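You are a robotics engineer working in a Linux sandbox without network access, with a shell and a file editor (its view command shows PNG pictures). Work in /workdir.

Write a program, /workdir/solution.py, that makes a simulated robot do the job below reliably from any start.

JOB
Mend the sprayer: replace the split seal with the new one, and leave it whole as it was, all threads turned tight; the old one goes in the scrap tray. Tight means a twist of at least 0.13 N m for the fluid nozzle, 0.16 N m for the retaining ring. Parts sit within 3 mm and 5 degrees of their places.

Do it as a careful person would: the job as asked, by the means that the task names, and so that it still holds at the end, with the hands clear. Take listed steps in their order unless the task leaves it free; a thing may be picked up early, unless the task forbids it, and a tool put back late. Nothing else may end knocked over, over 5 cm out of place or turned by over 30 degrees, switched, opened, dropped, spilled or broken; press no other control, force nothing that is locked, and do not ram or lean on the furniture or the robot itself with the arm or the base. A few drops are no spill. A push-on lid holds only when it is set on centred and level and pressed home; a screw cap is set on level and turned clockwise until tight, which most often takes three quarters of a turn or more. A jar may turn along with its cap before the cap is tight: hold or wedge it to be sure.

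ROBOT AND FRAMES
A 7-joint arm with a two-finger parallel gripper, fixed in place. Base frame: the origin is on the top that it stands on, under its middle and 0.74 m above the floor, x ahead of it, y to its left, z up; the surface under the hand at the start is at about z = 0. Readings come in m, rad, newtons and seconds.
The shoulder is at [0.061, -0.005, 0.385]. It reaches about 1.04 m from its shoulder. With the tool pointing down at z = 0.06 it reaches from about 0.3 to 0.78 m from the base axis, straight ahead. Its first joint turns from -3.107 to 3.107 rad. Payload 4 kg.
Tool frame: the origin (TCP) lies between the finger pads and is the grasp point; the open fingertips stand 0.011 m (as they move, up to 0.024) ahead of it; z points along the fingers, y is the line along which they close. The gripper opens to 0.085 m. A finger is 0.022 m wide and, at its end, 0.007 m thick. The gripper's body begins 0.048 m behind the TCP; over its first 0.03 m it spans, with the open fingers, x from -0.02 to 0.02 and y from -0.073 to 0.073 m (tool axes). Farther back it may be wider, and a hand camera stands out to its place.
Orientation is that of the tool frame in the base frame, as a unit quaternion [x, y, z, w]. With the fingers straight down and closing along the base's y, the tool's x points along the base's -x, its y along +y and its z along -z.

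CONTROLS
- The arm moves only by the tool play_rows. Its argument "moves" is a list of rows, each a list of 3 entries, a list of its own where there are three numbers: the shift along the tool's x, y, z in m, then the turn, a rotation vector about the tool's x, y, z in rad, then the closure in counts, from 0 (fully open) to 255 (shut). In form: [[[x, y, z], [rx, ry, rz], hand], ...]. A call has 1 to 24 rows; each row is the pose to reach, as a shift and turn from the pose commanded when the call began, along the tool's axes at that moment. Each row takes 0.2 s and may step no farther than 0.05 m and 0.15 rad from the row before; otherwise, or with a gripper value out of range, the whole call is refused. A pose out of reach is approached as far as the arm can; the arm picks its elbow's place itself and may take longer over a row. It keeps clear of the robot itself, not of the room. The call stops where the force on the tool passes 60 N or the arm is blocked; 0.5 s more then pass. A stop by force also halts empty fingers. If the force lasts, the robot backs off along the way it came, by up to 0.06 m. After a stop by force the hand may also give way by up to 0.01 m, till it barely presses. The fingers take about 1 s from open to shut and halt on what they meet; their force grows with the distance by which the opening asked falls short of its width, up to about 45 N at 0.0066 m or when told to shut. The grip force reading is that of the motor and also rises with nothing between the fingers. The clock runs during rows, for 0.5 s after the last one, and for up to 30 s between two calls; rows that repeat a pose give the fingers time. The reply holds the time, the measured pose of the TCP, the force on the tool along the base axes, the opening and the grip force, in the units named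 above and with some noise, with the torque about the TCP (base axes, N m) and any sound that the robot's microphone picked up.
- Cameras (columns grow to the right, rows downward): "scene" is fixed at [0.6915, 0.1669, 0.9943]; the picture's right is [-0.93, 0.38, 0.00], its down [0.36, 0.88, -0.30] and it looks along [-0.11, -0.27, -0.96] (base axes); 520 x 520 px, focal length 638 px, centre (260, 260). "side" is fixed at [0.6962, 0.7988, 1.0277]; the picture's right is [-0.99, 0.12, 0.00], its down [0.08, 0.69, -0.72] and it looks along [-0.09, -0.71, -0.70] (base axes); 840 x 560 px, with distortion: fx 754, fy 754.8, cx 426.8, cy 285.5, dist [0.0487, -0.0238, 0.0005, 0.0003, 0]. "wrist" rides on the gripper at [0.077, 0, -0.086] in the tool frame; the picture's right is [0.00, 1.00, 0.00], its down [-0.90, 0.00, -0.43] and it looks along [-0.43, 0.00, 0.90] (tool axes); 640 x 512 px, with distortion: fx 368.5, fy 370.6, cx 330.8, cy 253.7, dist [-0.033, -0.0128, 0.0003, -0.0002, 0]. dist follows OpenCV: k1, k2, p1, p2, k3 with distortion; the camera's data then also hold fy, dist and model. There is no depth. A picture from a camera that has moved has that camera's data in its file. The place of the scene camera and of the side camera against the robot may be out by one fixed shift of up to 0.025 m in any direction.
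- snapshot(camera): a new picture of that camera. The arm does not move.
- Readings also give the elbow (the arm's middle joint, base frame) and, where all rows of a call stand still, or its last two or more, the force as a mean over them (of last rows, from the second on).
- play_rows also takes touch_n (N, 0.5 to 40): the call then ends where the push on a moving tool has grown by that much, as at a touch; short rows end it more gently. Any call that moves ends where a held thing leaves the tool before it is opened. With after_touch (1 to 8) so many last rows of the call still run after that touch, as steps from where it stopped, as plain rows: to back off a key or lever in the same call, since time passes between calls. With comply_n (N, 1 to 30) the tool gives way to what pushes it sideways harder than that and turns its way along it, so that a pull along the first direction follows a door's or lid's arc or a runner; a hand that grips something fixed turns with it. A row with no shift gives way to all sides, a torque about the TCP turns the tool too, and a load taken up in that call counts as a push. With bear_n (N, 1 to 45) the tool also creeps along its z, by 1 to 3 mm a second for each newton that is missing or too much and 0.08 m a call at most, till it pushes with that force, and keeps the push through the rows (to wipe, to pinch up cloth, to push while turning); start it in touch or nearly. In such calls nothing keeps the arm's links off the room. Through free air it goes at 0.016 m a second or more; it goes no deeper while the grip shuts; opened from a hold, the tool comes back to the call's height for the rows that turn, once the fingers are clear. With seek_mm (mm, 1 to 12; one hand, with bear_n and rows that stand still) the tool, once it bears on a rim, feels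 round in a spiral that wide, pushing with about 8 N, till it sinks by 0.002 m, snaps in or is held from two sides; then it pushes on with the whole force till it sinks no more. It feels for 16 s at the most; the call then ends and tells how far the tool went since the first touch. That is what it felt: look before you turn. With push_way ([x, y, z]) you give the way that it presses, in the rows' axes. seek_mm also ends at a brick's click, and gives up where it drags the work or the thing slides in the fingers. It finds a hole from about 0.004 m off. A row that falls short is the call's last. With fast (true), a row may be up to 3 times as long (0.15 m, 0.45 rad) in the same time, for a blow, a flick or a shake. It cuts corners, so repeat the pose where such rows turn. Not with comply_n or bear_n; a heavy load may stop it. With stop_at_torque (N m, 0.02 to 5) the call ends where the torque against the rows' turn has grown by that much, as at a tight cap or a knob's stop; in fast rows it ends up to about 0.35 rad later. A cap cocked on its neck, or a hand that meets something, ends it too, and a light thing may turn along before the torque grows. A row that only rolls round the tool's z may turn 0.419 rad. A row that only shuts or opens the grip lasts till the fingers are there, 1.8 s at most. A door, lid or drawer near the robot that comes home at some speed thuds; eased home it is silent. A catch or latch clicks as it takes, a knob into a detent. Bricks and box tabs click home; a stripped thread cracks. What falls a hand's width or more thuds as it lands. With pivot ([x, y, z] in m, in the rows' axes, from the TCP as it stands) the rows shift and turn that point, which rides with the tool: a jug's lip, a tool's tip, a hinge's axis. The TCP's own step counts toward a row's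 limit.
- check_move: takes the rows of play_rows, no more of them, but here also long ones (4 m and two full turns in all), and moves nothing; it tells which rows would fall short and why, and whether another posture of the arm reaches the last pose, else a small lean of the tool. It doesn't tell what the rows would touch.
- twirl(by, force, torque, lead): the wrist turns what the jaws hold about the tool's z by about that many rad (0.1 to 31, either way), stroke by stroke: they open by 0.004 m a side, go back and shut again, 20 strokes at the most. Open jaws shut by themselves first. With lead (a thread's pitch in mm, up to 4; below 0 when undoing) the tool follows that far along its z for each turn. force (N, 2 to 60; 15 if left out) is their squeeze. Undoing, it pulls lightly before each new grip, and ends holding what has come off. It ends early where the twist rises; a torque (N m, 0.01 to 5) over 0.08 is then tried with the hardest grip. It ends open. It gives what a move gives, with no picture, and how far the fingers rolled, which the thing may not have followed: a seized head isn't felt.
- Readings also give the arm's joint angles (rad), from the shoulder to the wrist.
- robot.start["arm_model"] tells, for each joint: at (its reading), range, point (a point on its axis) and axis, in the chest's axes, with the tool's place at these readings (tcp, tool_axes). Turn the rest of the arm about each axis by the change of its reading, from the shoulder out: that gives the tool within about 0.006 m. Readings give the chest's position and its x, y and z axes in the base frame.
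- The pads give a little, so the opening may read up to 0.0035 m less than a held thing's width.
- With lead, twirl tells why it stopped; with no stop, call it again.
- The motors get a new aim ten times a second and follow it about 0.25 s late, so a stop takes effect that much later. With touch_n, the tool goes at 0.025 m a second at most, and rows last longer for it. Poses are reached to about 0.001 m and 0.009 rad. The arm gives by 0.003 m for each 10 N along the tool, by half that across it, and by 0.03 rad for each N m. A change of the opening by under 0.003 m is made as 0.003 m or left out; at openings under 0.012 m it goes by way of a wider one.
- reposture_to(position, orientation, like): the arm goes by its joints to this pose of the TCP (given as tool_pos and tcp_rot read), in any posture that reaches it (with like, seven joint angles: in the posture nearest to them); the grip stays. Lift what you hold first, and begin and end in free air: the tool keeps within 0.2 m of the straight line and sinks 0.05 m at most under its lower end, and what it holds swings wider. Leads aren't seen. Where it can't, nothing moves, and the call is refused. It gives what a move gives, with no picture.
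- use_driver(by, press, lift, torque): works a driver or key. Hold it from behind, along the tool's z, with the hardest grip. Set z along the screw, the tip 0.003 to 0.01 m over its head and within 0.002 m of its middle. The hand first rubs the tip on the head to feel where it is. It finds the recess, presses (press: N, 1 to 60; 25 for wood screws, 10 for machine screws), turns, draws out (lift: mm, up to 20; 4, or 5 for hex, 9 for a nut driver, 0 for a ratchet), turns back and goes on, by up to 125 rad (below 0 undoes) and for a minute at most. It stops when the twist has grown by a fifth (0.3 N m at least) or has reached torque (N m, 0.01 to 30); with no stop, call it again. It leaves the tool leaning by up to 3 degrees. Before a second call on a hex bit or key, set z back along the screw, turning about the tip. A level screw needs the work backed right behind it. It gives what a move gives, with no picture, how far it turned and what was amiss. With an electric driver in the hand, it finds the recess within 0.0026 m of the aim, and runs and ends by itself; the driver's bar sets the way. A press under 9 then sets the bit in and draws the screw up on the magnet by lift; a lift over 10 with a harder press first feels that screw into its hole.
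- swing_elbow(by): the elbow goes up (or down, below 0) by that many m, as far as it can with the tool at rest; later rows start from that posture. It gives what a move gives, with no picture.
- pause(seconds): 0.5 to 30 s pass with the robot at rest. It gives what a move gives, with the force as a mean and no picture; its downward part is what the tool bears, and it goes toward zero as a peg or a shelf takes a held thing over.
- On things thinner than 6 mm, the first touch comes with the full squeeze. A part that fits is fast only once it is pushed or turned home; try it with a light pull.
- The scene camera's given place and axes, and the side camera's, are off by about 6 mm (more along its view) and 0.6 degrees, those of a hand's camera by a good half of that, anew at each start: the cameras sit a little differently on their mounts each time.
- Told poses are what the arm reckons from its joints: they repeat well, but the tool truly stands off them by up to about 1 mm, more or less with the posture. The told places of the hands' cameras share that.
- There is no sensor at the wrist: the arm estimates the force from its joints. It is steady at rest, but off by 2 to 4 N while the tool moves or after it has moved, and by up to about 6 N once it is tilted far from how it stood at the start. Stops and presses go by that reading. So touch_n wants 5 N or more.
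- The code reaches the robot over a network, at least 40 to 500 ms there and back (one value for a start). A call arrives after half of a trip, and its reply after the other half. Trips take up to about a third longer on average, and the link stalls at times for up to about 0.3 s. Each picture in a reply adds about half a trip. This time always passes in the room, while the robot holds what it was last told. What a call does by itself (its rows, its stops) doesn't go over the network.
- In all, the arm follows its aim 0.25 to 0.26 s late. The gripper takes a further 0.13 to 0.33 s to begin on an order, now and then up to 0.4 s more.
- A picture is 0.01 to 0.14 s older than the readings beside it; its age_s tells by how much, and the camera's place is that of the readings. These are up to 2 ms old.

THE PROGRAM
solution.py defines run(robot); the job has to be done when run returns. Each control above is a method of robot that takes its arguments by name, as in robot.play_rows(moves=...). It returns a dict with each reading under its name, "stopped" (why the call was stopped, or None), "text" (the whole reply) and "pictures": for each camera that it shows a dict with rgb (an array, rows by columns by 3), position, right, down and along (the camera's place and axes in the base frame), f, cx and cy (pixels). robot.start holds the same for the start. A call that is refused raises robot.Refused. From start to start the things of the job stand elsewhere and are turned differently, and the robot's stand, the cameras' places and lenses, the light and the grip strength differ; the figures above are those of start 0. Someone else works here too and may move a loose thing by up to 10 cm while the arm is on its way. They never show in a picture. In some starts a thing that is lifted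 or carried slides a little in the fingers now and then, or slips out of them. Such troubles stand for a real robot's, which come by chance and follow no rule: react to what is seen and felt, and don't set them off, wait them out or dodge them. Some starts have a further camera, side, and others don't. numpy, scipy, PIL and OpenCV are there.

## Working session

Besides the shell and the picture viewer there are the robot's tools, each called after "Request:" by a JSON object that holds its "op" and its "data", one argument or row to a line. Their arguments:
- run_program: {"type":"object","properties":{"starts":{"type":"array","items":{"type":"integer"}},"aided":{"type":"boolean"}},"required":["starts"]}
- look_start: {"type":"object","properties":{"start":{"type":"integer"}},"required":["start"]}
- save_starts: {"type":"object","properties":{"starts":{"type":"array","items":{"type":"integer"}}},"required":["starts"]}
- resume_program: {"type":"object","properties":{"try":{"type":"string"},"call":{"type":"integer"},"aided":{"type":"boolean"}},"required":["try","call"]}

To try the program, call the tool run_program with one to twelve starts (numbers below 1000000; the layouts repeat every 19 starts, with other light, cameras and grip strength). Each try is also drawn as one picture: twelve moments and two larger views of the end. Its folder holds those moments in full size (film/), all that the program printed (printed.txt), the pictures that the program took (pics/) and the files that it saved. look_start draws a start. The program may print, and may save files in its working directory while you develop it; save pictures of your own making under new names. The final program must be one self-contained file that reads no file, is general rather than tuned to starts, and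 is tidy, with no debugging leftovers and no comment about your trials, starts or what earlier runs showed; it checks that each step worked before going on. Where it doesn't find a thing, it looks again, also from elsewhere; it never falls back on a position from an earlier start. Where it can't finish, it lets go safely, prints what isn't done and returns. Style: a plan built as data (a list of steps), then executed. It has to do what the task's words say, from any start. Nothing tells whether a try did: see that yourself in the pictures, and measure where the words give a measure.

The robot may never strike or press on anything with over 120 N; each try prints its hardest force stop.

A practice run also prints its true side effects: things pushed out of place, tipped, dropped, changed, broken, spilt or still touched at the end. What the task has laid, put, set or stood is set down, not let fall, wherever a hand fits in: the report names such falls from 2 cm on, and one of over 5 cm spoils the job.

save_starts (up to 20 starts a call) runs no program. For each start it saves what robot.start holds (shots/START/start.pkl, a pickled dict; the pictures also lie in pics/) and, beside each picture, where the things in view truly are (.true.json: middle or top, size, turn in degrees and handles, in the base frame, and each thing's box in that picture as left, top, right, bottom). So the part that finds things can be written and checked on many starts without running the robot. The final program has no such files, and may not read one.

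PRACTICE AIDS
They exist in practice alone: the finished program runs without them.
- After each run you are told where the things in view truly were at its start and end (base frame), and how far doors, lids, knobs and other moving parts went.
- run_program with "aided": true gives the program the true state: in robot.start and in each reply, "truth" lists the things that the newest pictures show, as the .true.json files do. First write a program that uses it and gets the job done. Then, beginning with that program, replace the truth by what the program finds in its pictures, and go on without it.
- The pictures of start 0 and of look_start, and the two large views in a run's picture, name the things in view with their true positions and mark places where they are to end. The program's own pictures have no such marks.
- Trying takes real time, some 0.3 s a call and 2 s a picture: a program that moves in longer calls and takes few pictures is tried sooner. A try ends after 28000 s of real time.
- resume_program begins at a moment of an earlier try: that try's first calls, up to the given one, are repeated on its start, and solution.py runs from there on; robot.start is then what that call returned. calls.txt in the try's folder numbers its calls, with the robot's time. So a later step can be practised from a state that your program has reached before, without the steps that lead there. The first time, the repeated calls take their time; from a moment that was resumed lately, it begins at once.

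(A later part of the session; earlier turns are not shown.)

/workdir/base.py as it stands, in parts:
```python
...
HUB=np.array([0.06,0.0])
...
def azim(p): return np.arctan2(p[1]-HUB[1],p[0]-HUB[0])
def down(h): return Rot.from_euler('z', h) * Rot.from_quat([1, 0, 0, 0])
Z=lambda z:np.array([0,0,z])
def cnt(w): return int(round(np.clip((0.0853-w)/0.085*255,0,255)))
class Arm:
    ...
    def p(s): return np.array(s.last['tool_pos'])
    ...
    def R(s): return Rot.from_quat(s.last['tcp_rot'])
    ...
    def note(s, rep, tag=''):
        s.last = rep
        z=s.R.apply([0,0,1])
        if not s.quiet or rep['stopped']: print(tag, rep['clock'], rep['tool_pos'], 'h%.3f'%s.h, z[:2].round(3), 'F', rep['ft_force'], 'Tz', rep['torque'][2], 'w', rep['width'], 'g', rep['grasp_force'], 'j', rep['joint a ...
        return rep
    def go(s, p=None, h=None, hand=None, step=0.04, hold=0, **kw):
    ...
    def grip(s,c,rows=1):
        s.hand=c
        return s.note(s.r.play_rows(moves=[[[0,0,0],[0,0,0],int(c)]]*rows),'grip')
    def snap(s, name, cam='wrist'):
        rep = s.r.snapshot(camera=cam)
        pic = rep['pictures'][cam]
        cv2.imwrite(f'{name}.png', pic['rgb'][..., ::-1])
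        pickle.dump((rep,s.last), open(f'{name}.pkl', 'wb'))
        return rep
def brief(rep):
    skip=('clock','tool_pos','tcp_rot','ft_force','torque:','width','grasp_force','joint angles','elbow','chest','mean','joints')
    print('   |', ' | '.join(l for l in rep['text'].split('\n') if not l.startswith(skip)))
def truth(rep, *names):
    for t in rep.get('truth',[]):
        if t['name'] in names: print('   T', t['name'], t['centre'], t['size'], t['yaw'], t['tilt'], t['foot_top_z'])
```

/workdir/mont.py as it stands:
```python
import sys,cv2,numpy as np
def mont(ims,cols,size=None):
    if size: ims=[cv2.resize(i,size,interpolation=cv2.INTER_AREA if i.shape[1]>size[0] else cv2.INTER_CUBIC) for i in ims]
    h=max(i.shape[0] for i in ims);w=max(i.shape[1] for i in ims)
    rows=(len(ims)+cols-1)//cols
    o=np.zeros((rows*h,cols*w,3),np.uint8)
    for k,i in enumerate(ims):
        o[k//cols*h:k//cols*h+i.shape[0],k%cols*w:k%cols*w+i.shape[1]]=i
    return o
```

View /workdir/v/s.png

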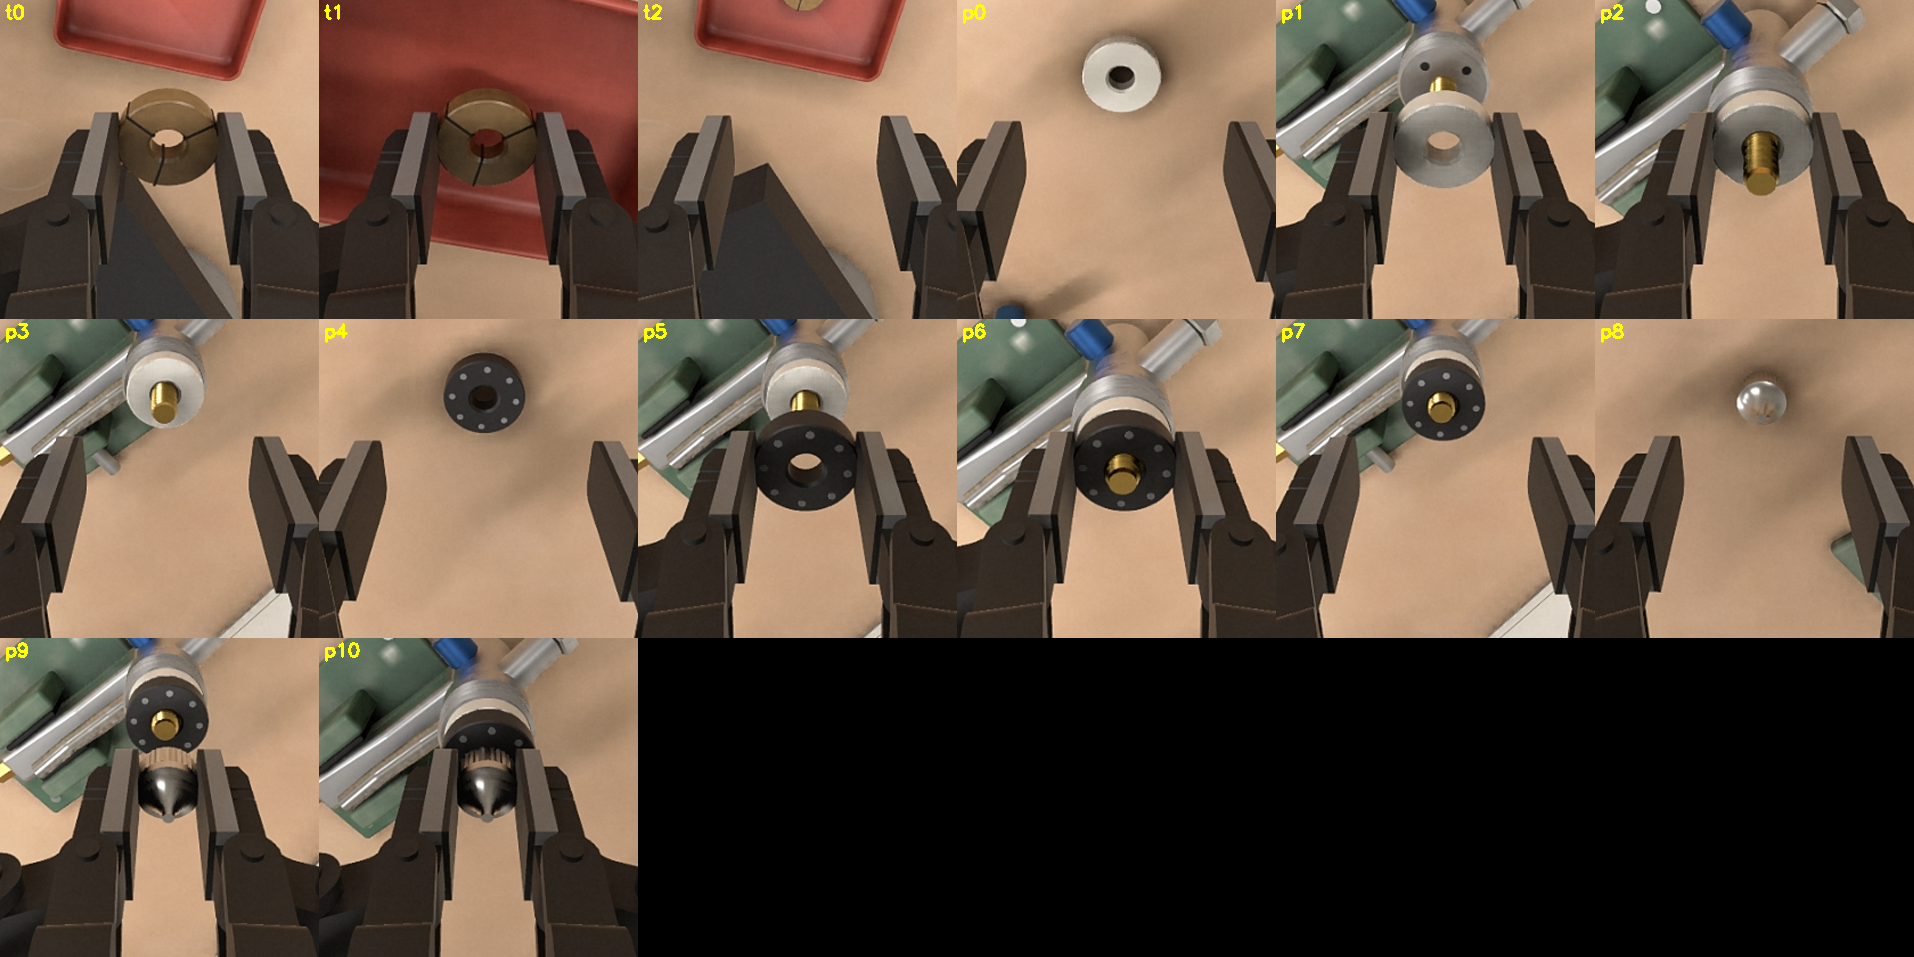

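```bash
cd /workdir; cat > ex6.py <<'E'
def run(robot):
    A=Arm(robot); A.hand=cnt(0.028)
    g=np.array([0.548, 0.053,0]); az=azim(g)
    spots=[np.array([x,y,0]) for x,y in ((0.68,0.16),(0.62,0.2),(0.56,0.24),(0.5,0.28))]
    def curve(name,z):
        A.quiet=True
        A.go(g+Z(z),az+0.5); A.go(g+Z(z),az+0.5); A.grip(255); r=robot.pause(seconds=0.5); print('base',r['torque'],A.h)
        for k in range(30):
            rep=A.note(robot.play_rows(moves=[[[0,0,0],[0,0,0.04],255]]*3))
            t=[t for t in rep['truth'] if t['name']==name]
            print(k,'%.3f'%A.h,rep['torque'][2],t and t[0]['yaw'],rep['stopped'] or '', [l for l in rep['text'].split('\n') if 'sound' in l or 'crack' in l or 'heard' in l])
    def put(s,z,w,zg,name):
        A.quiet=True
        A.go(s+Z(0.2),az,hand=cnt(w+0.03))
        A.go(s+Z(z),az); A.go(s+Z(z),az); A.grip(255); A.go(s+Z(0.21)); A.go(g+Z(0.21),az)
        A.go(g+Z(zg+0.03 if w<0.04 else 0.185),az); A.go(g+Z(zg+0.03 if w<0.04 else 0.185),az); truth(A.snap(f'p{A.n}'),name);A.n+=1
        A.quiet=False
        for k in range(3):
            rep=A.go(g+Z(zg-0.005),az,step=0.002,touch_n=6); truth(rep,name)
            if rep['stopped']: break
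        A.snap(f'p{A.n}');A.n+=1
    def leave(w):
        A.quiet=True
        A.grip(cnt(w+0.02)); A.go(g+Z(0.18)); truth(A.snap(f'p{A.n}'),'new seal','air baffle','fluid nozzle','air cap','retaining ring');A.n+=1; A.go(g+Z(0.2),az)
    curve('fluid nozzle',0.141); leave(0.019)
    put(spots[1],0.0275,0.028,0.1425,'air cap'); leave(0.028)
    put(spots[0],0.033,0.045,0.123,'retaining ring')
    for k in range(4):
        rep=A.note(robot.twirl(by=12,force=20,lead=1.5,torque=0.25),'tw'); brief(rep); truth(rep,'retaining ring','air cap')
        if rep['stopped']: break
    A.hand=cnt(0.065)
    curve('retaining ring',0.123); leave(0.045)
E
cat base.py ex6.py > solution.py
```

```text
(no output)
```

Request:
{"op": "resume_program", "data": {
  "try": "runs/010_start18",
  "call": 148,
  "aided": true
}}

```text
start 18: the program ran to its end; ended at 795 s after 105 calls; force stops 0; side effects: none; picture: runs/011_start18/film.png
truly, at the start (base frame, m): new seal middle [0.706, 0.008, 0.004], turned 3.0 degrees; air cap middle [0.548, 0.053, 0.13], turned 135.0 degrees; retaining ring middle [0.548, 0.053, 0.107], turned 135.0 degrees; gun scrap top [0.185, 0.292, 0.004], turned 140.0 degrees; gun leaflet middle [0.388, -0.206, 0.133], turned 153.0 degrees
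truly, at the end (base frame, m): new seal middle [0.548, 0.053, 0.102], turned 2.0 degrees; air baffle middle [0.548, 0.053, 0.11], turned 134.0 degrees; air cap middle [0.548, 0.053, 0.13], turned 136.0 degrees; fluid nozzle middle [0.548, 0.053, 0.126], turned -57.0 degrees; retaining ring middle [0.548, 0.053, 0.107], turned -49.0 degrees; split seal middle [0.186, 0.293, 0.008], turned -167.0 degrees; gun scrap top [0.185, 0.292, 0.004], turned 140.0 degrees; gun leaflet middle [0.388, -0.206, 0.133], turned 153.0 degrees
 0.017] [0.045, 0.045, 0.033] -48.0 0 [0.0, 0.033]
   T retaining ring [0.548, 0.053, 0.168] [0.045, 0.045, 0.033] -49.0 0 [0.152, 0.185]
go 633.7 [0.5476, 0.0525, 0.1413] h0.108 [-0.002 -0.008] F [0.8, -1.3, -0.3] Tz -0.07 w 0.0444 g 50.9 j [-0.007, -0.016] 
go 636.6 [0.5479, 0.0536, 0.1279] h0.108 [0.002 0.002] F [0.3, -1.4, 1.4] Tz 0.01 w 0.0444 g 50.7 j [-0.014, -0.009] stopped in row 10: the force on the tool changed by as much as was asked; the commanded po
   T retaining ring [0.548, 0.053, 0.111] [0.045, 0.045, 0.033] -49.0 0 [0.095, 0.128]
tw 689.4 [0.5472, 0.0532, 0.1257] h-2.477 [ 0.002 -0.012] F [-0.3, -0.4, -0.2] Tz -0.2 w 0.0653 g 0.0 j [0.661, -2.014] 
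   | fingers rolled: 12.008 | strokes: 5
   T air cap [0.548, 0.053, 0.13] [0.033, 0.033, 0.031] 136.0 0 [0.115, 0.146]
   T retaining ring [0.548, 0.053, 0.109] [0.045, 0.045, 0.033] -18.0 0 [0.092, 0.125]
tw 733.7 [0.548, 0.0536, 0.1251] h-1.889 [-0.007 -0.015] F [0.3, -0.6, -0.6] Tz -0.03 w 0.0655 g 0.1 j [0.517, -1.553] the twist at the wrist rose to the torque asked for
   | fingers rolled: 6.667 | strokes: 4 | stopped: the twist at the wrist rose to the torque asked for
   T air cap [0.548, 0.053, 0.13] [0.033, 0.033, 0.031] 136.0 0 [0.115, 0.146]
   T retaining ring [0.548, 0.053, 0.107] [0.045, 0.045, 0.033] -45.0 0 [0.09, 0.123]
base [-0.05, 0.04, -0.25] 0.6137642391413689
0 0.576 0.16 -47.0  []
1 0.538 0.28 -49.0  []
2 0.516 0.61 -49.0  []
3 0.478 0.78 -49.0  []
4 0.438 0.92 -49.0  []
5 0.387 0.61 -49.0  []
6 0.346 0.58 -49.0  []
7 0.307 0.5 -49.0  []
8 0.267 0.28 -49.0  []
9 0.216 0.3 -49.0  []
10 0.182 0.27 -49.0  []
11 0.144 0.43 -49.0  []
12 0.110 0.71 -49.0  []
13 0.082 0.74 -49.0  []
14 0.028 0.76 -49.0  []
15 -0.010 0.67 -49.0  []
16 -0.048 0.7 -49.0  []
17 -0.094 0.43 -49.0  []
18 -0.136 0.39 -49.0  []
19 -0.186 0.09 -49.0  []
20 -0.220 0.27 -49.0  []
21 -0.255 0.58 -49.0  []
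22 -0.289 0.65 -49.0  []
23 -0.321 0.83 -49.0  []
24 -0.366 0.61 -49.0  []
25 -0.407 0.58 -49.0  []
26 -0.452 0.32 -49.0  []
27 -0.495 0.4 -49.0  []
28 -0.537 0.36 -49.0  []
29 -0.587 -0.13 -49.0  []
   T new seal [0.548, 0.053, 0.102] [0.031, 0.031, 0.008] 2.0 0 [0.098, 0.106]
   T air baffle [0.548, 0.053, 0.11] [0.032, 0.032, 0.009] 134.0 0 [0.106, 0.115]
   T air cap [0.548, 0.053, 0.13] [0.033, 0.033, 0.031] 136.0 0 [0.115, 0.146]
   T fluid nozzle [0.548, 0.053, 0.126] [0.019, 0.019, 0.022] -57.0 0 [0.115, 0.136]
   T retaining ring [0.548, 0.053, 0.107] [0.045, 0.045, 0.033] -49.0 0 [0.09, 0.123]
```

```bash
cd /workdir; cut -c1-190 runs/011*/printed.txt | head -62
```

```text
base [0.03, 0.03, -0.14] 0.6030309216964616
0 0.570 -0.07 -49.0  []
1 0.528 0.0 -50.0  []
2 0.489 0.16 -50.0  []
3 0.450 0.06 -50.0  []
4 0.411 0.09 -50.0  []
5 0.368 0.07 -52.0  []
6 0.325 0.06 -52.0  []
7 0.291 0.15 -53.0  []
8 0.249 0.15 -53.0  []
9 0.208 -0.08 -54.0  []
10 0.170 0.12 -54.0  []
11 0.132 0.23 -54.0  []
12 0.088 0.11 -54.0  []
13 0.048 -0.16 -55.0  []
14 0.008 -0.09 -55.0  []
15 -0.030 0.13 -55.0  []
16 -0.072 0.03 -55.0  []
17 -0.114 0.02 -55.0  []
18 -0.152 0.18 -55.0  []
19 -0.190 0.07 -55.0  []
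20 -0.229 0.03 -55.0  []
21 -0.267 0.24 -56.0  []
22 -0.311 0.36 -56.0  []
23 -0.348 0.17 -57.0  []
24 -0.390 -0.02 -57.0  []
25 -0.431 0.0 -57.0  []
26 -0.471 0.05 -57.0  []
27 -0.512 -0.03 -57.0  []
28 -0.551 -0.02 -57.0  []
29 -0.590 0.1 -57.0  []
   T new seal [0.548, 0.053, 0.102] [0.031, 0.031, 0.008] 2.0 0 [0.098, 0.106]
   T air baffle [0.548, 0.053, 0.11] [0.032, 0.032, 0.009] 134.0 0 [0.106, 0.115]
   T air cap [0.62, 0.2, 0.016] [0.033, 0.033, 0.031] 135.0 0 [0.0, 0.031]
   T fluid nozzle [0.548, 0.053, 0.126] [0.019, 0.019, 0.022] -57.0 0 [0.115, 0.136]
   T retaining ring [0.68, 0.16, 0.017] [0.045, 0.045, 0.033] -48.0 0 [0.0, 0.033]
   T air cap [0.548, 0.052, 0.161] [0.033, 0.033, 0.031] 135.0 0 [0.145, 0.176]
go 607.7 [0.5479, 0.0531, 0.1427] h0.116 [-0.008 -0.004] F [-0.9, 0.0, 1.1] Tz 0.03 w 0.0275 g 51.1 j [-0.012, -0.005] stopped in row 18: the force on the tool changed by as much as was aske
   T air cap [0.548, 0.053, 0.13] [0.033, 0.033, 0.031] 136.0 0 [0.115, 0.146]
   T new seal [0.548, 0.053, 0.102] [0.031, 0.031, 0.008] 2.0 0 [0.098, 0.106]
   T air baffle [0.548, 0.053, 0.11] [0.032, 0.032, 0.009] 134.0 0 [0.106, 0.115]
   T air cap [0.548, 0.053, 0.13] [0.033, 0.033, 0.031] 136.0 0 [0.115, 0.146]
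   T fluid nozzle [0.548, 0.053, 0.126] [0.019, 0.019, 0.022] -57.0 0 [0.115, 0.136]
   T retaining ring [0.68, 0.16, 0.017] [0.045, 0.045, 0.033] -48.0 0 [0.0, 0.033]
   T retaining ring [0.548, 0.053, 0.168] [0.045, 0.045, 0.033] -49.0 0 [0.152, 0.185]
go 633.7 [0.5476, 0.0525, 0.1413] h0.108 [-0.002 -0.008] F [0.8, -1.3, -0.3] Tz -0.07 w 0.0444 g 50.9 j [-0.007, -0.016] 
go 636.6 [0.5479, 0.0536, 0.1279] h0.108 [0.002 0.002] F [0.3, -1.4, 1.4] Tz 0.01 w 0.0444 g 50.7 j [-0.014, -0.009] stopped in row 10: the force on the tool changed by as much as was asked;
   T retaining ring [0.548, 0.053, 0.111] [0.045, 0.045, 0.033] -49.0 0 [0.095, 0.128]
tw 689.4 [0.5472, 0.0532, 0.1257] h-2.477 [ 0.002 -0.012] F [-0.3, -0.4, -0.2] Tz -0.2 w 0.0653 g 0.0 j [0.661, -2.014] 
   | fingers rolled: 12.008 | strokes: 5
   T air cap [0.548, 0.053, 0.13] [0.033, 0.033, 0.031] 136.0 0 [0.115, 0.146]
   T retaining ring [0.548, 0.053, 0.109] [0.045, 0.045, 0.033] -18.0 0 [0.092, 0.125]
tw 733.7 [0.548, 0.0536, 0.1251] h-1.889 [-0.007 -0.015] F [0.3, -0.6, -0.6] Tz -0.03 w 0.0655 g 0.1 j [0.517, -1.553] the twist at the wrist rose to the torque asked for
   | fingers rolled: 6.667 | strokes: 4 | stopped: the twist at the wrist rose to the torque asked for
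   T air cap [0.548, 0.053, 0.13] [0.033, 0.033, 0.031] 136.0 0 [0.115, 0.146]
   T retaining ring [0.548, 0.053, 0.107] [0.045, 0.045, 0.033] -45.0 0 [0.09, 0.123]
base [-0.05, 0.04, -0.25] 0.6137642391413689
0 0.576 0.16 -47.0  []
1 0.538 0.28 -49.0  []
2 0.516 0.61 -49.0  []
3 0.478 0.78 -49.0  []
4 0.438 0.92 -49.0  []
```

```bash
cd /workdir; cat > ex7.py <<'E'
def run(robot):
    A=Arm(robot); A.hand=cnt(0.028)
    g=np.array([0.548, 0.053,0]); az=azim(g)
    A.quiet=True
    name='fluid nozzle'
    def roll(a,step,**kw):
        n=int(np.ceil(abs(a)/step)); h0=A.h; t0=A.last['clock']
        rep=A.note(robot.play_rows(moves=[[[0,0,0],[0,0,a*(k+1)/n],A.hand] for k in range(n)],**kw))
        t=[t for t in rep['truth'] if t['name']==name]
        print('roll',a,step,kw,'did %.3f'%(h0-A.h),'dt %.1f'%(A.last['clock']-t0),rep['torque'][2],t and t[0]['yaw'],bool(rep['stopped']),rep['tool_pos'],rep['joint angles'][2::4])
        return rep
    A.go(g+Z(0.17),az)
    roll(-2.5,0.41); roll(5,0.41); roll(-2.5,0.41)
    for t in (0.04,0.08,0.12,0.16,0.2):
        roll(0.9,0.04,stop_at_torque=t); roll(-0.9,0.1,stop_at_torque=t); A.go(g+Z(0.17),az)
    A.go(g+Z(0.141),az); A.go(g+Z(0.141),az)
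    for t in (0.1,0.13,0.16,0.2,0.25,0.3,0.35,0.45):
        A.grip(255); roll(0.6,0.03,stop_at_torque=t); A.grip(cnt(0.028)); A.go(g+Z(0.141),az)
    for t in (0.1,0.13,0.16,0.2,0.25,0.3,0.35,0.45):
        A.grip(255); r=roll(-0.3,0.015,stop_at_torque=t); A.grip(cnt(0.028)); A.go(g+Z(0.141),az)
        if not r['stopped']: break
E
cat base.py ex7.py > solution.py
```

```text
(no output)
```

Request:
{"op": "resume_program", "data": {
  "try": "runs/010_start18",
  "call": 148,
  "aided": true
}}

```text
start 18: the program ran to its end; ended at 687 s after 73 calls; force stops 0; side effects: none; picture: runs/012_start18/film.png
truly, at the start (base frame, m): new seal middle [0.706, 0.008, 0.004], turned 3.0 degrees; air cap middle [0.548, 0.053, 0.13], turned 135.0 degrees; retaining ring middle [0.548, 0.053, 0.107], turned 135.0 degrees; gun scrap top [0.185, 0.292, 0.004], turned 140.0 degrees; gun leaflet middle [0.388, -0.206, 0.133], turned 153.0 degrees
truly, at the end (base frame, m): new seal middle [0.548, 0.053, 0.102], turned 3.0 degrees; air baffle middle [0.548, 0.053, 0.11], turned 136.0 degrees; air cap middle [0.62, 0.2, 0.016], turned 135.0 degrees; fluid nozzle middle [0.548, 0.053, 0.126], turned -54.0 degrees; retaining ring middle [0.68, 0.16, 0.017], turned -48.0 degrees; split seal middle [0.186, 0.293, 0.008], turned -167.0 degrees; gun scrap top [0.185, 0.292, 0.004], turned 140.0 degrees; gun leaflet middle [0.388, -0.206, 0.133], turned 153.0 degrees
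.304]
 620.6 [0.5477, 0.0535, 0.1411] h-0.072 [-0.002  0.004] F [-0.1, 1.2, 1.5] Tz -0.04 w 0.0183 g 51.6 j [-0.222, -0.37] stopped in row 7: the torque grew by the amount asked; the commanded pose is now the measu
roll 0.6 0.03 {'stop_at_torque': 0.25} did 0.180 dt 3.0 -0.04 -49.0 True [0.5477, 0.0535, 0.1411] [-0.222, -0.37]
 628.8 [0.5478, 0.0535, 0.1411] h-0.094 [-0.006  0.004] F [0.7, 0.2, 0.5] Tz -0.28 w 0.0188 g 52.1 j [-0.209, -0.382] stopped in row 8: the torque grew by the amount asked; the commanded pose is now the measu
roll 0.6 0.03 {'stop_at_torque': 0.3} did 0.204 dt 3.7 -0.28 -50.0 True [0.5478, 0.0535, 0.1411] [-0.209, -0.382]
 638.3 [0.5477, 0.0536, 0.1412] h-0.244 [-0.002  0.002] F [1.2, 1.8, -0.9] Tz -0.14 w 0.0188 g 51.9 j [-0.162, -0.494] stopped in row 14: the torque grew by the amount asked; the commanded pose is now the meas
roll 0.6 0.03 {'stop_at_torque': 0.35} did 0.350 dt 5.1 -0.14 -54.0 True [0.5477, 0.0536, 0.1412] [-0.162, -0.494]
roll 0.6 0.03 {'stop_at_torque': 0.45} did 0.595 dt 5.3 -0.05 -56.0 False [0.5478, 0.0536, 0.1412] [-0.086, -0.67]
 654.9 [0.5485, 0.0536, 0.1411] h0.122 [-0.     0.002] F [0.0, 0.5, -0.2] Tz 0.0 w 0.0188 g 51.9 j [-0.244, -0.199] stopped in row 3: the torque grew by the amount asked; the commanded pose is now the measu
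roll -0.3 0.015 {'stop_at_torque': 0.1} did -0.012 dt 1.3 0.0 -56.0 True [0.5485, 0.0536, 0.1411] [-0.244, -0.199]
 660.8 [0.5475, 0.0536, 0.1411] h0.126 [-0.002 -0.002] F [1.4, 0.2, 0.0] Tz 0.14 w 0.0188 g 51.6 j [-0.241, -0.201] stopped in row 3: the torque grew by the amount asked; the commanded pose is now the measu
roll -0.3 0.015 {'stop_at_torque': 0.13} did -0.012 dt 1.5 0.14 -56.0 True [0.5475, 0.0536, 0.1411] [-0.241, -0.201]
 666.5 [0.5474, 0.0535, 0.141] h0.122 [-0.004  0.004] F [1.2, 1.6, 0.9] Tz -0.09 w 0.0188 g 52.3 j [-0.244, -0.199] stopped in row 3: the torque grew by the amount asked; the commanded pose is now the measu
roll -0.3 0.015 {'stop_at_torque': 0.16} did -0.014 dt 1.4 -0.09 -56.0 True [0.5474, 0.0535, 0.141] [-0.244, -0.199]
 672.2 [0.5482, 0.0536, 0.1414] h0.120 [-0.004 -0.   ] F [0.3, 2.3, 0.6] Tz 0.2 w 0.0188 g 52.2 j [-0.241, -0.201] stopped in row 3: the torque grew by the amount asked; the commanded pose is now the measu
roll -0.3 0.015 {'stop_at_torque': 0.2} did -0.016 dt 1.4 0.2 -56.0 True [0.5482, 0.0536, 0.1414] [-0.241, -0.201]
roll -0.3 0.015 {'stop_at_torque': 0.25} did -0.289 dt 6.9 -0.3 -54.0 False [0.5477, 0.0538, 0.1414] [-0.309, 0.014]
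```

```bash
cd /workdir; grep ^roll runs/012*/printed.txt | head -14
```

```text
roll -2.5 0.41 {} did -2.493 dt 3.0 -0.08 -49.0 False [0.5485, 0.0536, 0.1705] [-1.045, 1.74]
roll 5 0.41 {} did 5.000 dt 4.9 -0.07 -49.0 False [0.5483, 0.0535, 0.1701] [1.243, -1.651]
roll -2.5 0.41 {} did -2.507 dt 2.7 -0.02 -49.0 False [0.5483, 0.0524, 0.1701] [-0.346, -0.271]
roll 0.9 0.04 {'stop_at_torque': 0.04} did 0.906 dt 5.9 -0.07 -49.0 False [0.5484, 0.053, 0.1702] [-0.091, -0.969]
roll -0.9 0.1 {'stop_at_torque': 0.04} did -0.164 dt 1.5 -0.02 -49.0 True [0.5484, 0.0529, 0.1703] [-0.131, -0.836]
roll 0.9 0.04 {'stop_at_torque': 0.08} did 0.174 dt 2.0 0.01 -49.0 True [0.5482, 0.0532, 0.1699] [-0.272, -0.38]
roll -0.9 0.1 {'stop_at_torque': 0.08} did -0.044 dt 1.3 -0.13 -49.0 True [0.5481, 0.053, 0.1697] [-0.281, -0.346]
roll 0.9 0.04 {'stop_at_torque': 0.12} did 0.900 dt 5.5 -0.02 -49.0 False [0.5484, 0.0532, 0.1703] [-0.056, -0.944]
roll -0.9 0.1 {'stop_at_torque': 0.12} did -0.734 dt 3.8 -0.08 -49.0 True [0.5476, 0.0538, 0.1698] [-0.267, -0.382]
roll 0.9 0.04 {'stop_at_torque': 0.16} did 0.894 dt 7.8 0.09 -49.0 True [0.5483, 0.0525, 0.1702] [-0.061, -0.939]
roll -0.9 0.1 {'stop_at_torque': 0.16} did -0.039 dt 1.3 -0.12 -49.0 True [0.5483, 0.0524, 0.1702] [-0.068, -0.906]
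roll 0.9 0.04 {'stop_at_torque': 0.2} did 0.904 dt 6.3 -0.05 -49.0 False [0.5484, 0.0539, 0.1702] [-0.061, -0.949]
roll -0.9 0.1 {'stop_at_torque': 0.2} did -0.900 dt 3.1 -0.07 -49.0 False [0.5483, 0.0526, 0.17] [-0.29, -0.236]
roll 0.6 0.03 {'stop_at_torque': 0.1} did 0.004 dt 1.2 -0.24 -49.0 True [0.548, 0.0535, 0.1414] [-0.272, -0.246]
```

```bash
cd /workdir; cat > top.py <<'E'
import pickle,json,numpy as np,cv2
from mont import mont
def proj(pic,P):
    d=P-pic['position']; x=d@pic['right']/(d@pic['along']); y=d@pic['down']/(d@pic['along'])
    k=pic.get('dist',[0]*5); r=x*x+y*y; s=1+k[0]*r+k[1]*r*r
    return np.stack([x*s*pic['f']+pic['cx'],y*s*pic.get('fy',pic['f'])+pic['cy']],-1)
def load(s):
    st=pickle.load(open(f'shots/{s}/start.pkl','rb')); T={}
    for c in st['pictures']:
        for t in json.load(open(f'shots/{s}/pics/000_{c}.true.json'))['things']: T[t['name']]=t
    return st,T
if __name__=='__main__':
  ims=[]
  for s in range(19):
    st,T=load(s)
    g=np.array(T['air cap']['centre']);g[2]=0;y=np.radians(T['air cap']['yaw'])
    u=np.array([np.cos(y),np.sin(y),0]);v=np.array([np.sin(y),-np.cos(y),0])
    a,b=np.meshgrid(np.arange(-0.57,0.57,0.003),np.arange(-0.5,0.55,0.003))
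    P=g+a[...,None]*u+b[...,None]*v
    m=proj(st['pictures']['scene'],P).astype(np.float32)
    im=cv2.remap(st['pictures']['scene']['rgb'][...,::-1],m,None,cv2.INTER_LINEAR)
    r=np.hypot(P[...,0]-0.06,P[...,1])
    im[(abs(r-0.32)<0.002)|(abs(r-0.68)<0.002)]=(0,255,0)
    for k in range(-5,6):
        for j in range(-4,6): cv2.circle(im,(int((k*.1+.57)/.003),int((j*.1+.5)/.003)),1,(0,0,0),-1)
    cv2.putText(im,str(s),(5,25),0,1,(0,255,255),2); ims.append(im)
    f=lambda n:((np.array(T[n].get('centre',T[n].get('top')))-g)@np.array([u,v]).T).round(3) if n in T else None
    print(s,f('new seal'),f('gun scrap'),f('gun leaflet'),(-g@np.array([u,v]).T).round(3))
  cv2.imwrite('v/s.png',mont(ims,5))
E
python3 top.py
```

```text
0 [-0.117 -0.065] [ 0.269 -0.053] [-0.001 -0.272] [ 0.5   -0.375]
1 [-0.386 -0.18 ] [ 0.296 -0.09 ] [ 0.085 -0.341] [-0.4    0.225]
2 [-0.148  0.019] [ 0.363 -0.093] None [0.6   0.225]
3 [-0.082 -0.079] [0.358 0.023] None [ 0.5   -0.425]
4 [-0.072  0.117] [ 0.366 -0.092] None [ 0.4   -0.425]
5 [-0.256  0.024] [ 0.342 -0.194] [ 0.09  -0.383] [0.5   0.225]
6 [-0.406  0.008] [ 0.366 -0.11 ] None [-0.35  -0.325]
7 [-0.33   0.088] [ 0.356 -0.1  ] None [0.5   0.225]
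8 [-0.073 -0.019] [ 0.317 -0.019] [ 0.026 -0.319] [ 0.4   -0.425]
9 [-0.125  0.042] [ 0.298 -0.158] None [0.6   0.225]
10 [-0.399 -0.133] [0.348 0.016] None [-0.4    0.225]
11 [-0.299  0.116] [ 0.314 -0.145] [ 0.117 -0.352] [-0.35  -0.325]
12 [-0.362  0.131] [0.338 0.026] [ 0.07  -0.331] [-0.4   -0.275]
13 [-0.373 -0.107] [ 0.366 -0.162] None [ 0.3   -0.426]
14 [-0.042 -0.116] [ 0.392 -0.073] None [-0.4    0.225]
15 [-0.291 -0.061] [ 0.264 -0.035] [ 0.105 -0.33 ] [ 0.55  -0.325]
16 [-0.379 -0.025] [ 0.281 -0.003] None [-0.35  -0.325]
17 [-0.107 -0.058] [ 0.288 -0.173] None [0.5   0.225]
18 [-0.144  0.08 ] [ 0.426 -0.088] [-0.07  -0.296] [ 0.35  -0.425]
```

View /workdir/v/s.png

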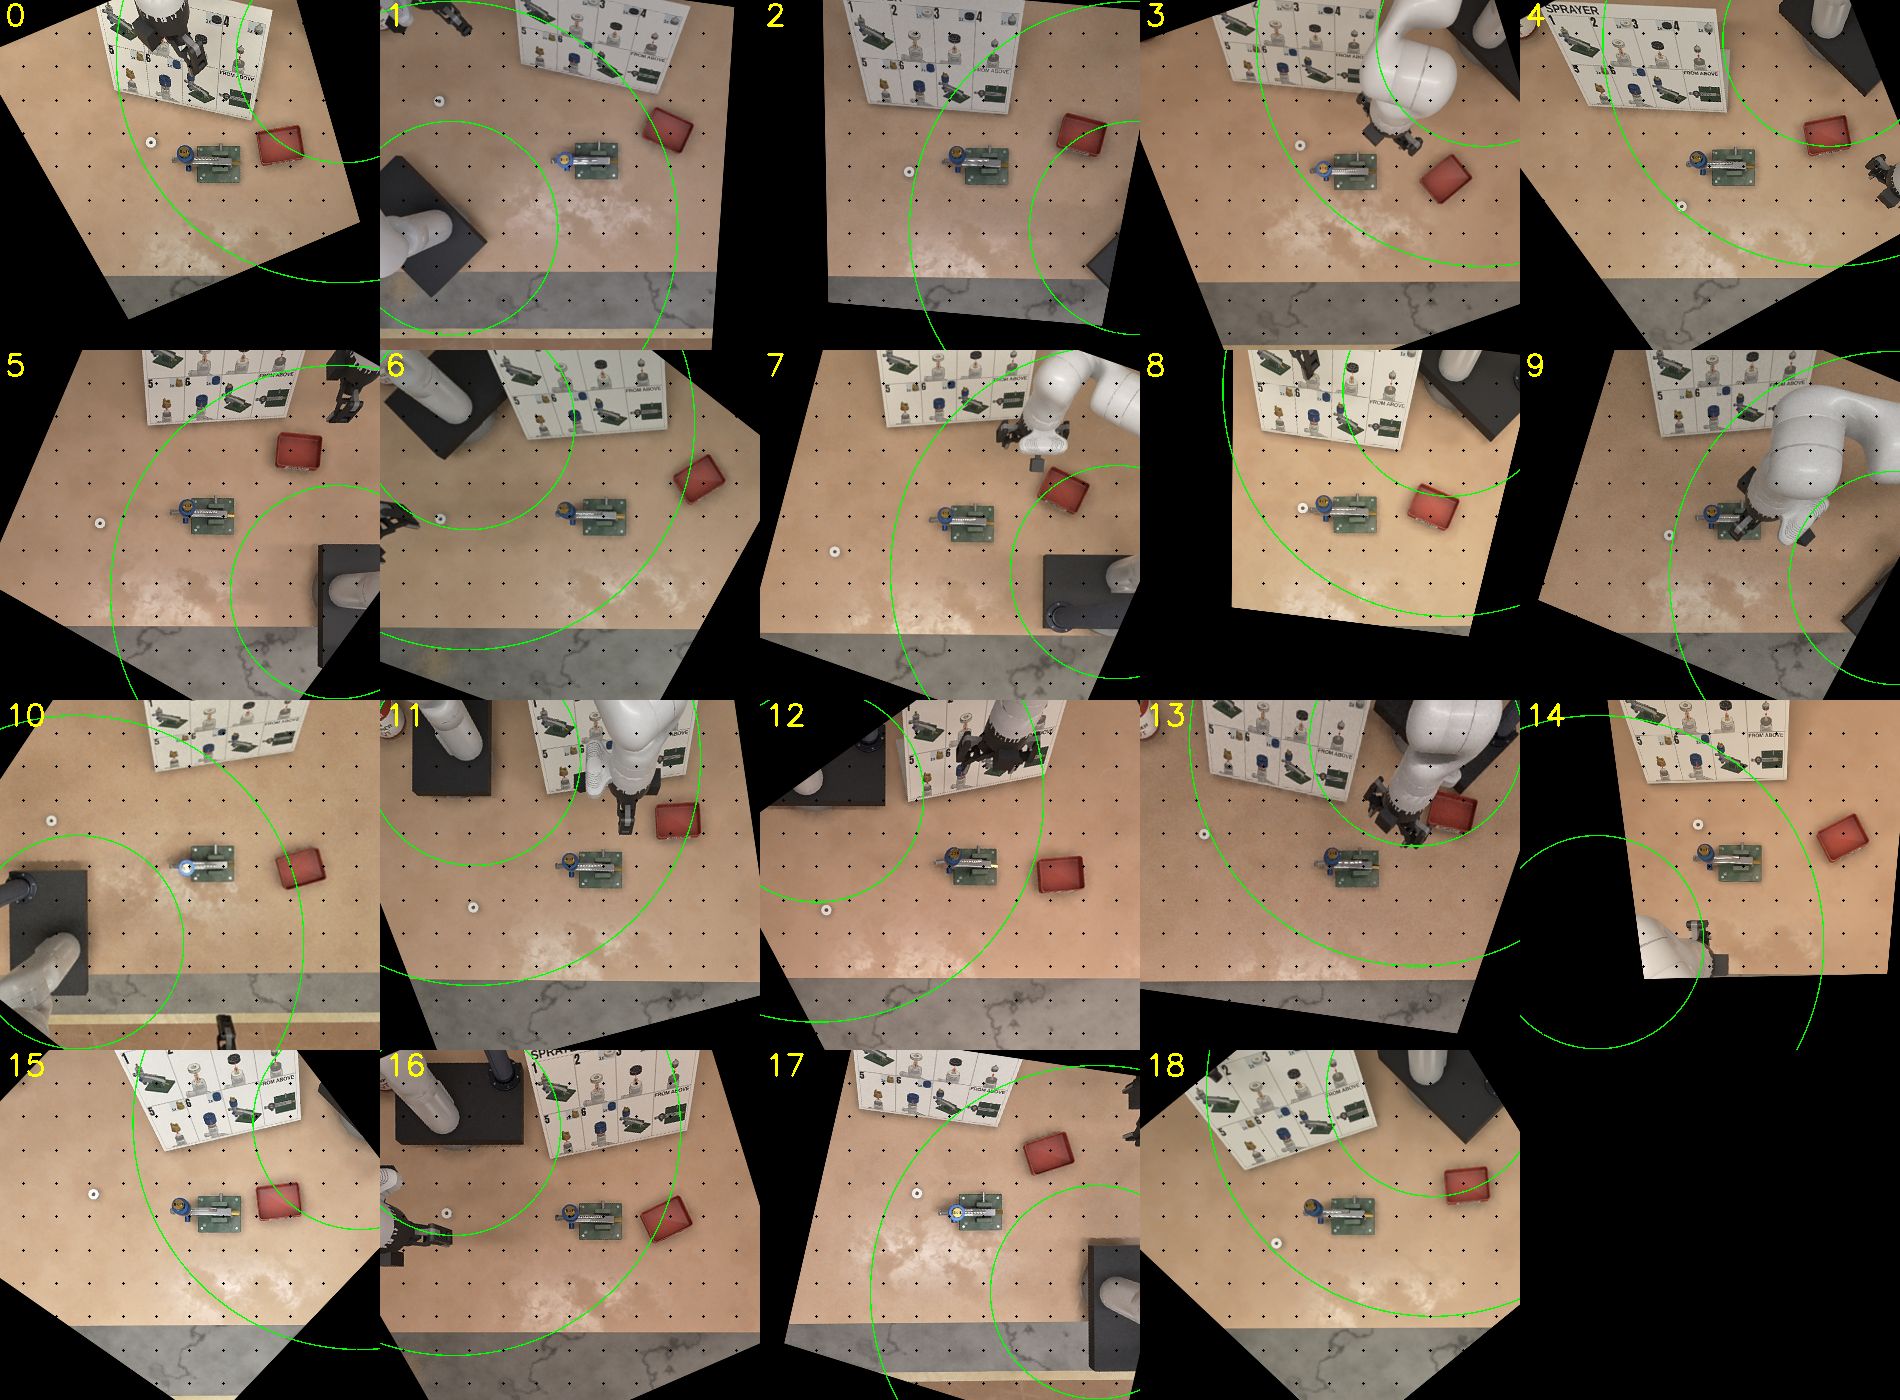

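```bash
cd /workdir; cat > ex8.py <<'E'
P={'retaining ring':(0.045,0.0895,0.033),'air cap':(0.028,0.115,0.0275),'fluid nozzle':(0.019,0.115,0.026),'air baffle':(0.032,0.1062,0.026),'split seal':(0.031,0.098,0.0255),'new seal':(0.031,0.098,0.0255)}
class Arm2(Arm):
    held=None; known={}
    def note(s,rep,tag=''):
        rep=super().note(rep,tag); s.upd(rep)
        if s.held:
            for t in rep['truth']:
                if t['name']==s.held:
                    o=s.R.inv().apply(np.array(t['centre'])-s.p)*1000
                    if s.ref is None: s.ref=o
                    if np.abs(o-s.ref).max()>1.6 or t['tilt']>2:
                        print('SLID',rep['clock'],s.held,(o-s.ref).round(1),t['tilt'],t['centre'],rep['tool_pos'],rep['width'],rep['stopped']); s.ref=o
        return rep
    def upd(s,rep):
        for t in rep['truth']:
            c=np.array(t.get('centre',t.get('top')))
            k=s.known.get(t['name'])
            if k is not None and t['name']!=s.held and np.linalg.norm(k['c']-c)>0.01: print('MOVED',s.last['clock'],t['name'],k['c'],c,t.get('tilt'),t['yaw'],s.p)
            s.known[t['name']]=dict(t,c=c)
    def pic(s,tag,cam='wrist'):
        s.n+=1; s.upd(s.snap(f'{s.n:02d}_{tag}',cam))
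def run(robot):
    A=Arm2(robot); A.quiet=True; A.upd(robot.start); K=A.known
    g=K['air cap']['c']*[1,1,0]; az=azim(g); y=np.radians(K['air cap']['yaw'])
    u=np.array([np.cos(y),np.sin(y),0]);v=np.array([np.sin(y),-np.cos(y),0])
    spots=[]
    C=[g+a*u+b*v for a in np.arange(-0.3,0.3,0.01) for b in np.arange(0.13,0.25,0.01)]
    for c in sorted(C,key=lambda c:np.linalg.norm(c-g)):
        if 0.33<np.linalg.norm(c[:2]-HUB)<0.66 and all(np.linalg.norm(c-o)>0.085 for o in spots+[K['new seal']['c']]): spots.append(c)
    A.go(A.p*[1,1,0]+Z(0.4))
    A.note(robot.reposture_to(position=list(g+[0,0,0.4]),orientation=list(down(az).as_quat()),like=[az,0.6,0,1.3,0,1.24,0]),'rep')
    A.pic('over'); A.pic('scene','scene')
    for d in (-1.6,1.6,0): A.go(g+Z(0.18),az+d,hold=1); A.pic('cal')
    def stroke(z,a,lead,h):
        n=13; p0=A.p; R0=A.R
        A.note(robot.play_rows(moves=[[[0,0,a*k/n*lead/2/np.pi],[0,0,a*k/n],A.hand] for k in range(1,n+1)]))
    def regrip(z,w,h):
        A.grip(cnt(w+0.008)); a=A.h-h
        A.note(robot.play_rows(moves=[[[0,0,0],[0,0,a*k/13],A.hand] for k in range(1,14)])); A.go(g+Z(z),h); A.grip(255)
    def grab(c,z,w,h,name):
        A.go(c+Z(z),h,hand=cnt(w+0.02)); A.go(c+Z(z),h); A.grip(255); A.held=name; A.ref=None
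    def place(s,z,w,name,h):
        A.go(s+Z(A.p[2]),h); A.pic('carry '+name); A.go(s+Z(z+0.012),h)
        A.go(s+Z(z-0.006),step=0.002,touch_n=6); A.grip(cnt(w+0.02)); A.held=None; A.go(s+Z(0.06)); A.pic('table '+name); A.go(s+Z(0.19),h)
    for k,name in enumerate(['retaining ring','air cap','fluid nozzle','air baffle','split seal']):
        w,z0,zt=P[name]; lead={0:0.0015,2:0.00125}.get(k)
        A.go(g+Z(0.19),az)
        if k: A.go(g+Z(z0+zt+0.02),az,hand=0); A.pic('gun '+name)
        grab(g,z0+zt,w,az,name)
        if lead:
            A.held=None
            for j in range(4):
                regrip(z0+zt+j*5*lead/2/np.pi,w,az-2.5); stroke(0,-5,lead,0)
            A.held=name; A.ref=None
        A.go(A.p+Z(0.012),step=0.003,touch_n=10)
        A.go(g+Z(0.19 if k else 0.195),step=0.015); A.go(g+Z(0.195),az); A.pic('held '+name)
        if k<4: place(spots[k],zt,w,name,az)
        else:
            t=K['gun scrap']['c']*[1,1,0]; A.go(t+Z(0.2),azim(t)); A.pic('tray'); t=K['gun scrap']['c']*[1,1,0]; place(t,zt+0.004,w,name,azim(t)); A.go(g+Z(0.2),az)
    for name in ['new seal','air baffle','fluid nozzle','air cap','retaining ring']:
        w,z0,zt=P[name]; lead={'retaining ring':0.0015,'fluid nozzle':0.00125}.get(name)
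        c=K[name]['c']*[1,1,0]; h=az if name!='new seal' else azim(c)
        A.go(c+Z(0.19),h,hand=0); A.pic('find '+name)
        for j in range(3):
            c=K[name]['c']*[1,1,0]; A.go(c+Z(0.07),h); A.pic('table '+name)
            if np.linalg.norm(c-K[name]['c']*[1,1,0])<0.002: break
        grab(c,zt,w,h,name); A.go(c+Z(0.195)); A.go(g+Z(0.195),az)
        top=z0+zt+(0.06 if w>0.04 else 0.032)
        A.go(g+Z(top),az); A.go(g+Z(top),az); A.pic('held '+name)
        for j in range(3):
            if A.go(g+Z(z0+zt-0.005),az,step=0.003,touch_n=6)['stopped']: break
        print(name,'landed',A.p[2]-z0-zt); A.held=None
        if lead:
            z=A.p[2]-0.0005
            A.go(g+Z(z),az); stroke(0,2.5,lead,0)
            for j in range(3):
                regrip(z-(2.5+j*5)*lead/2/np.pi,w,az+2.5); stroke(0,5,lead,0)
            A.grip(cnt(w+0.008)); A.go(g+Z(A.p[2]),az)
            rep=A.note(robot.twirl(by=4,force=20,lead=lead*1000,torque=0.25)); brief(rep); truth(rep,name,'air cap')
        A.grip(cnt(w+0.02)); A.go(g+Z(0.17),hand=0); A.go(g+Z(0.17),az); A.pic('gun '+name); A.go(g+Z(0.195))
E
cat base.py ex8.py > solution.py
```

```text
(no output)
```

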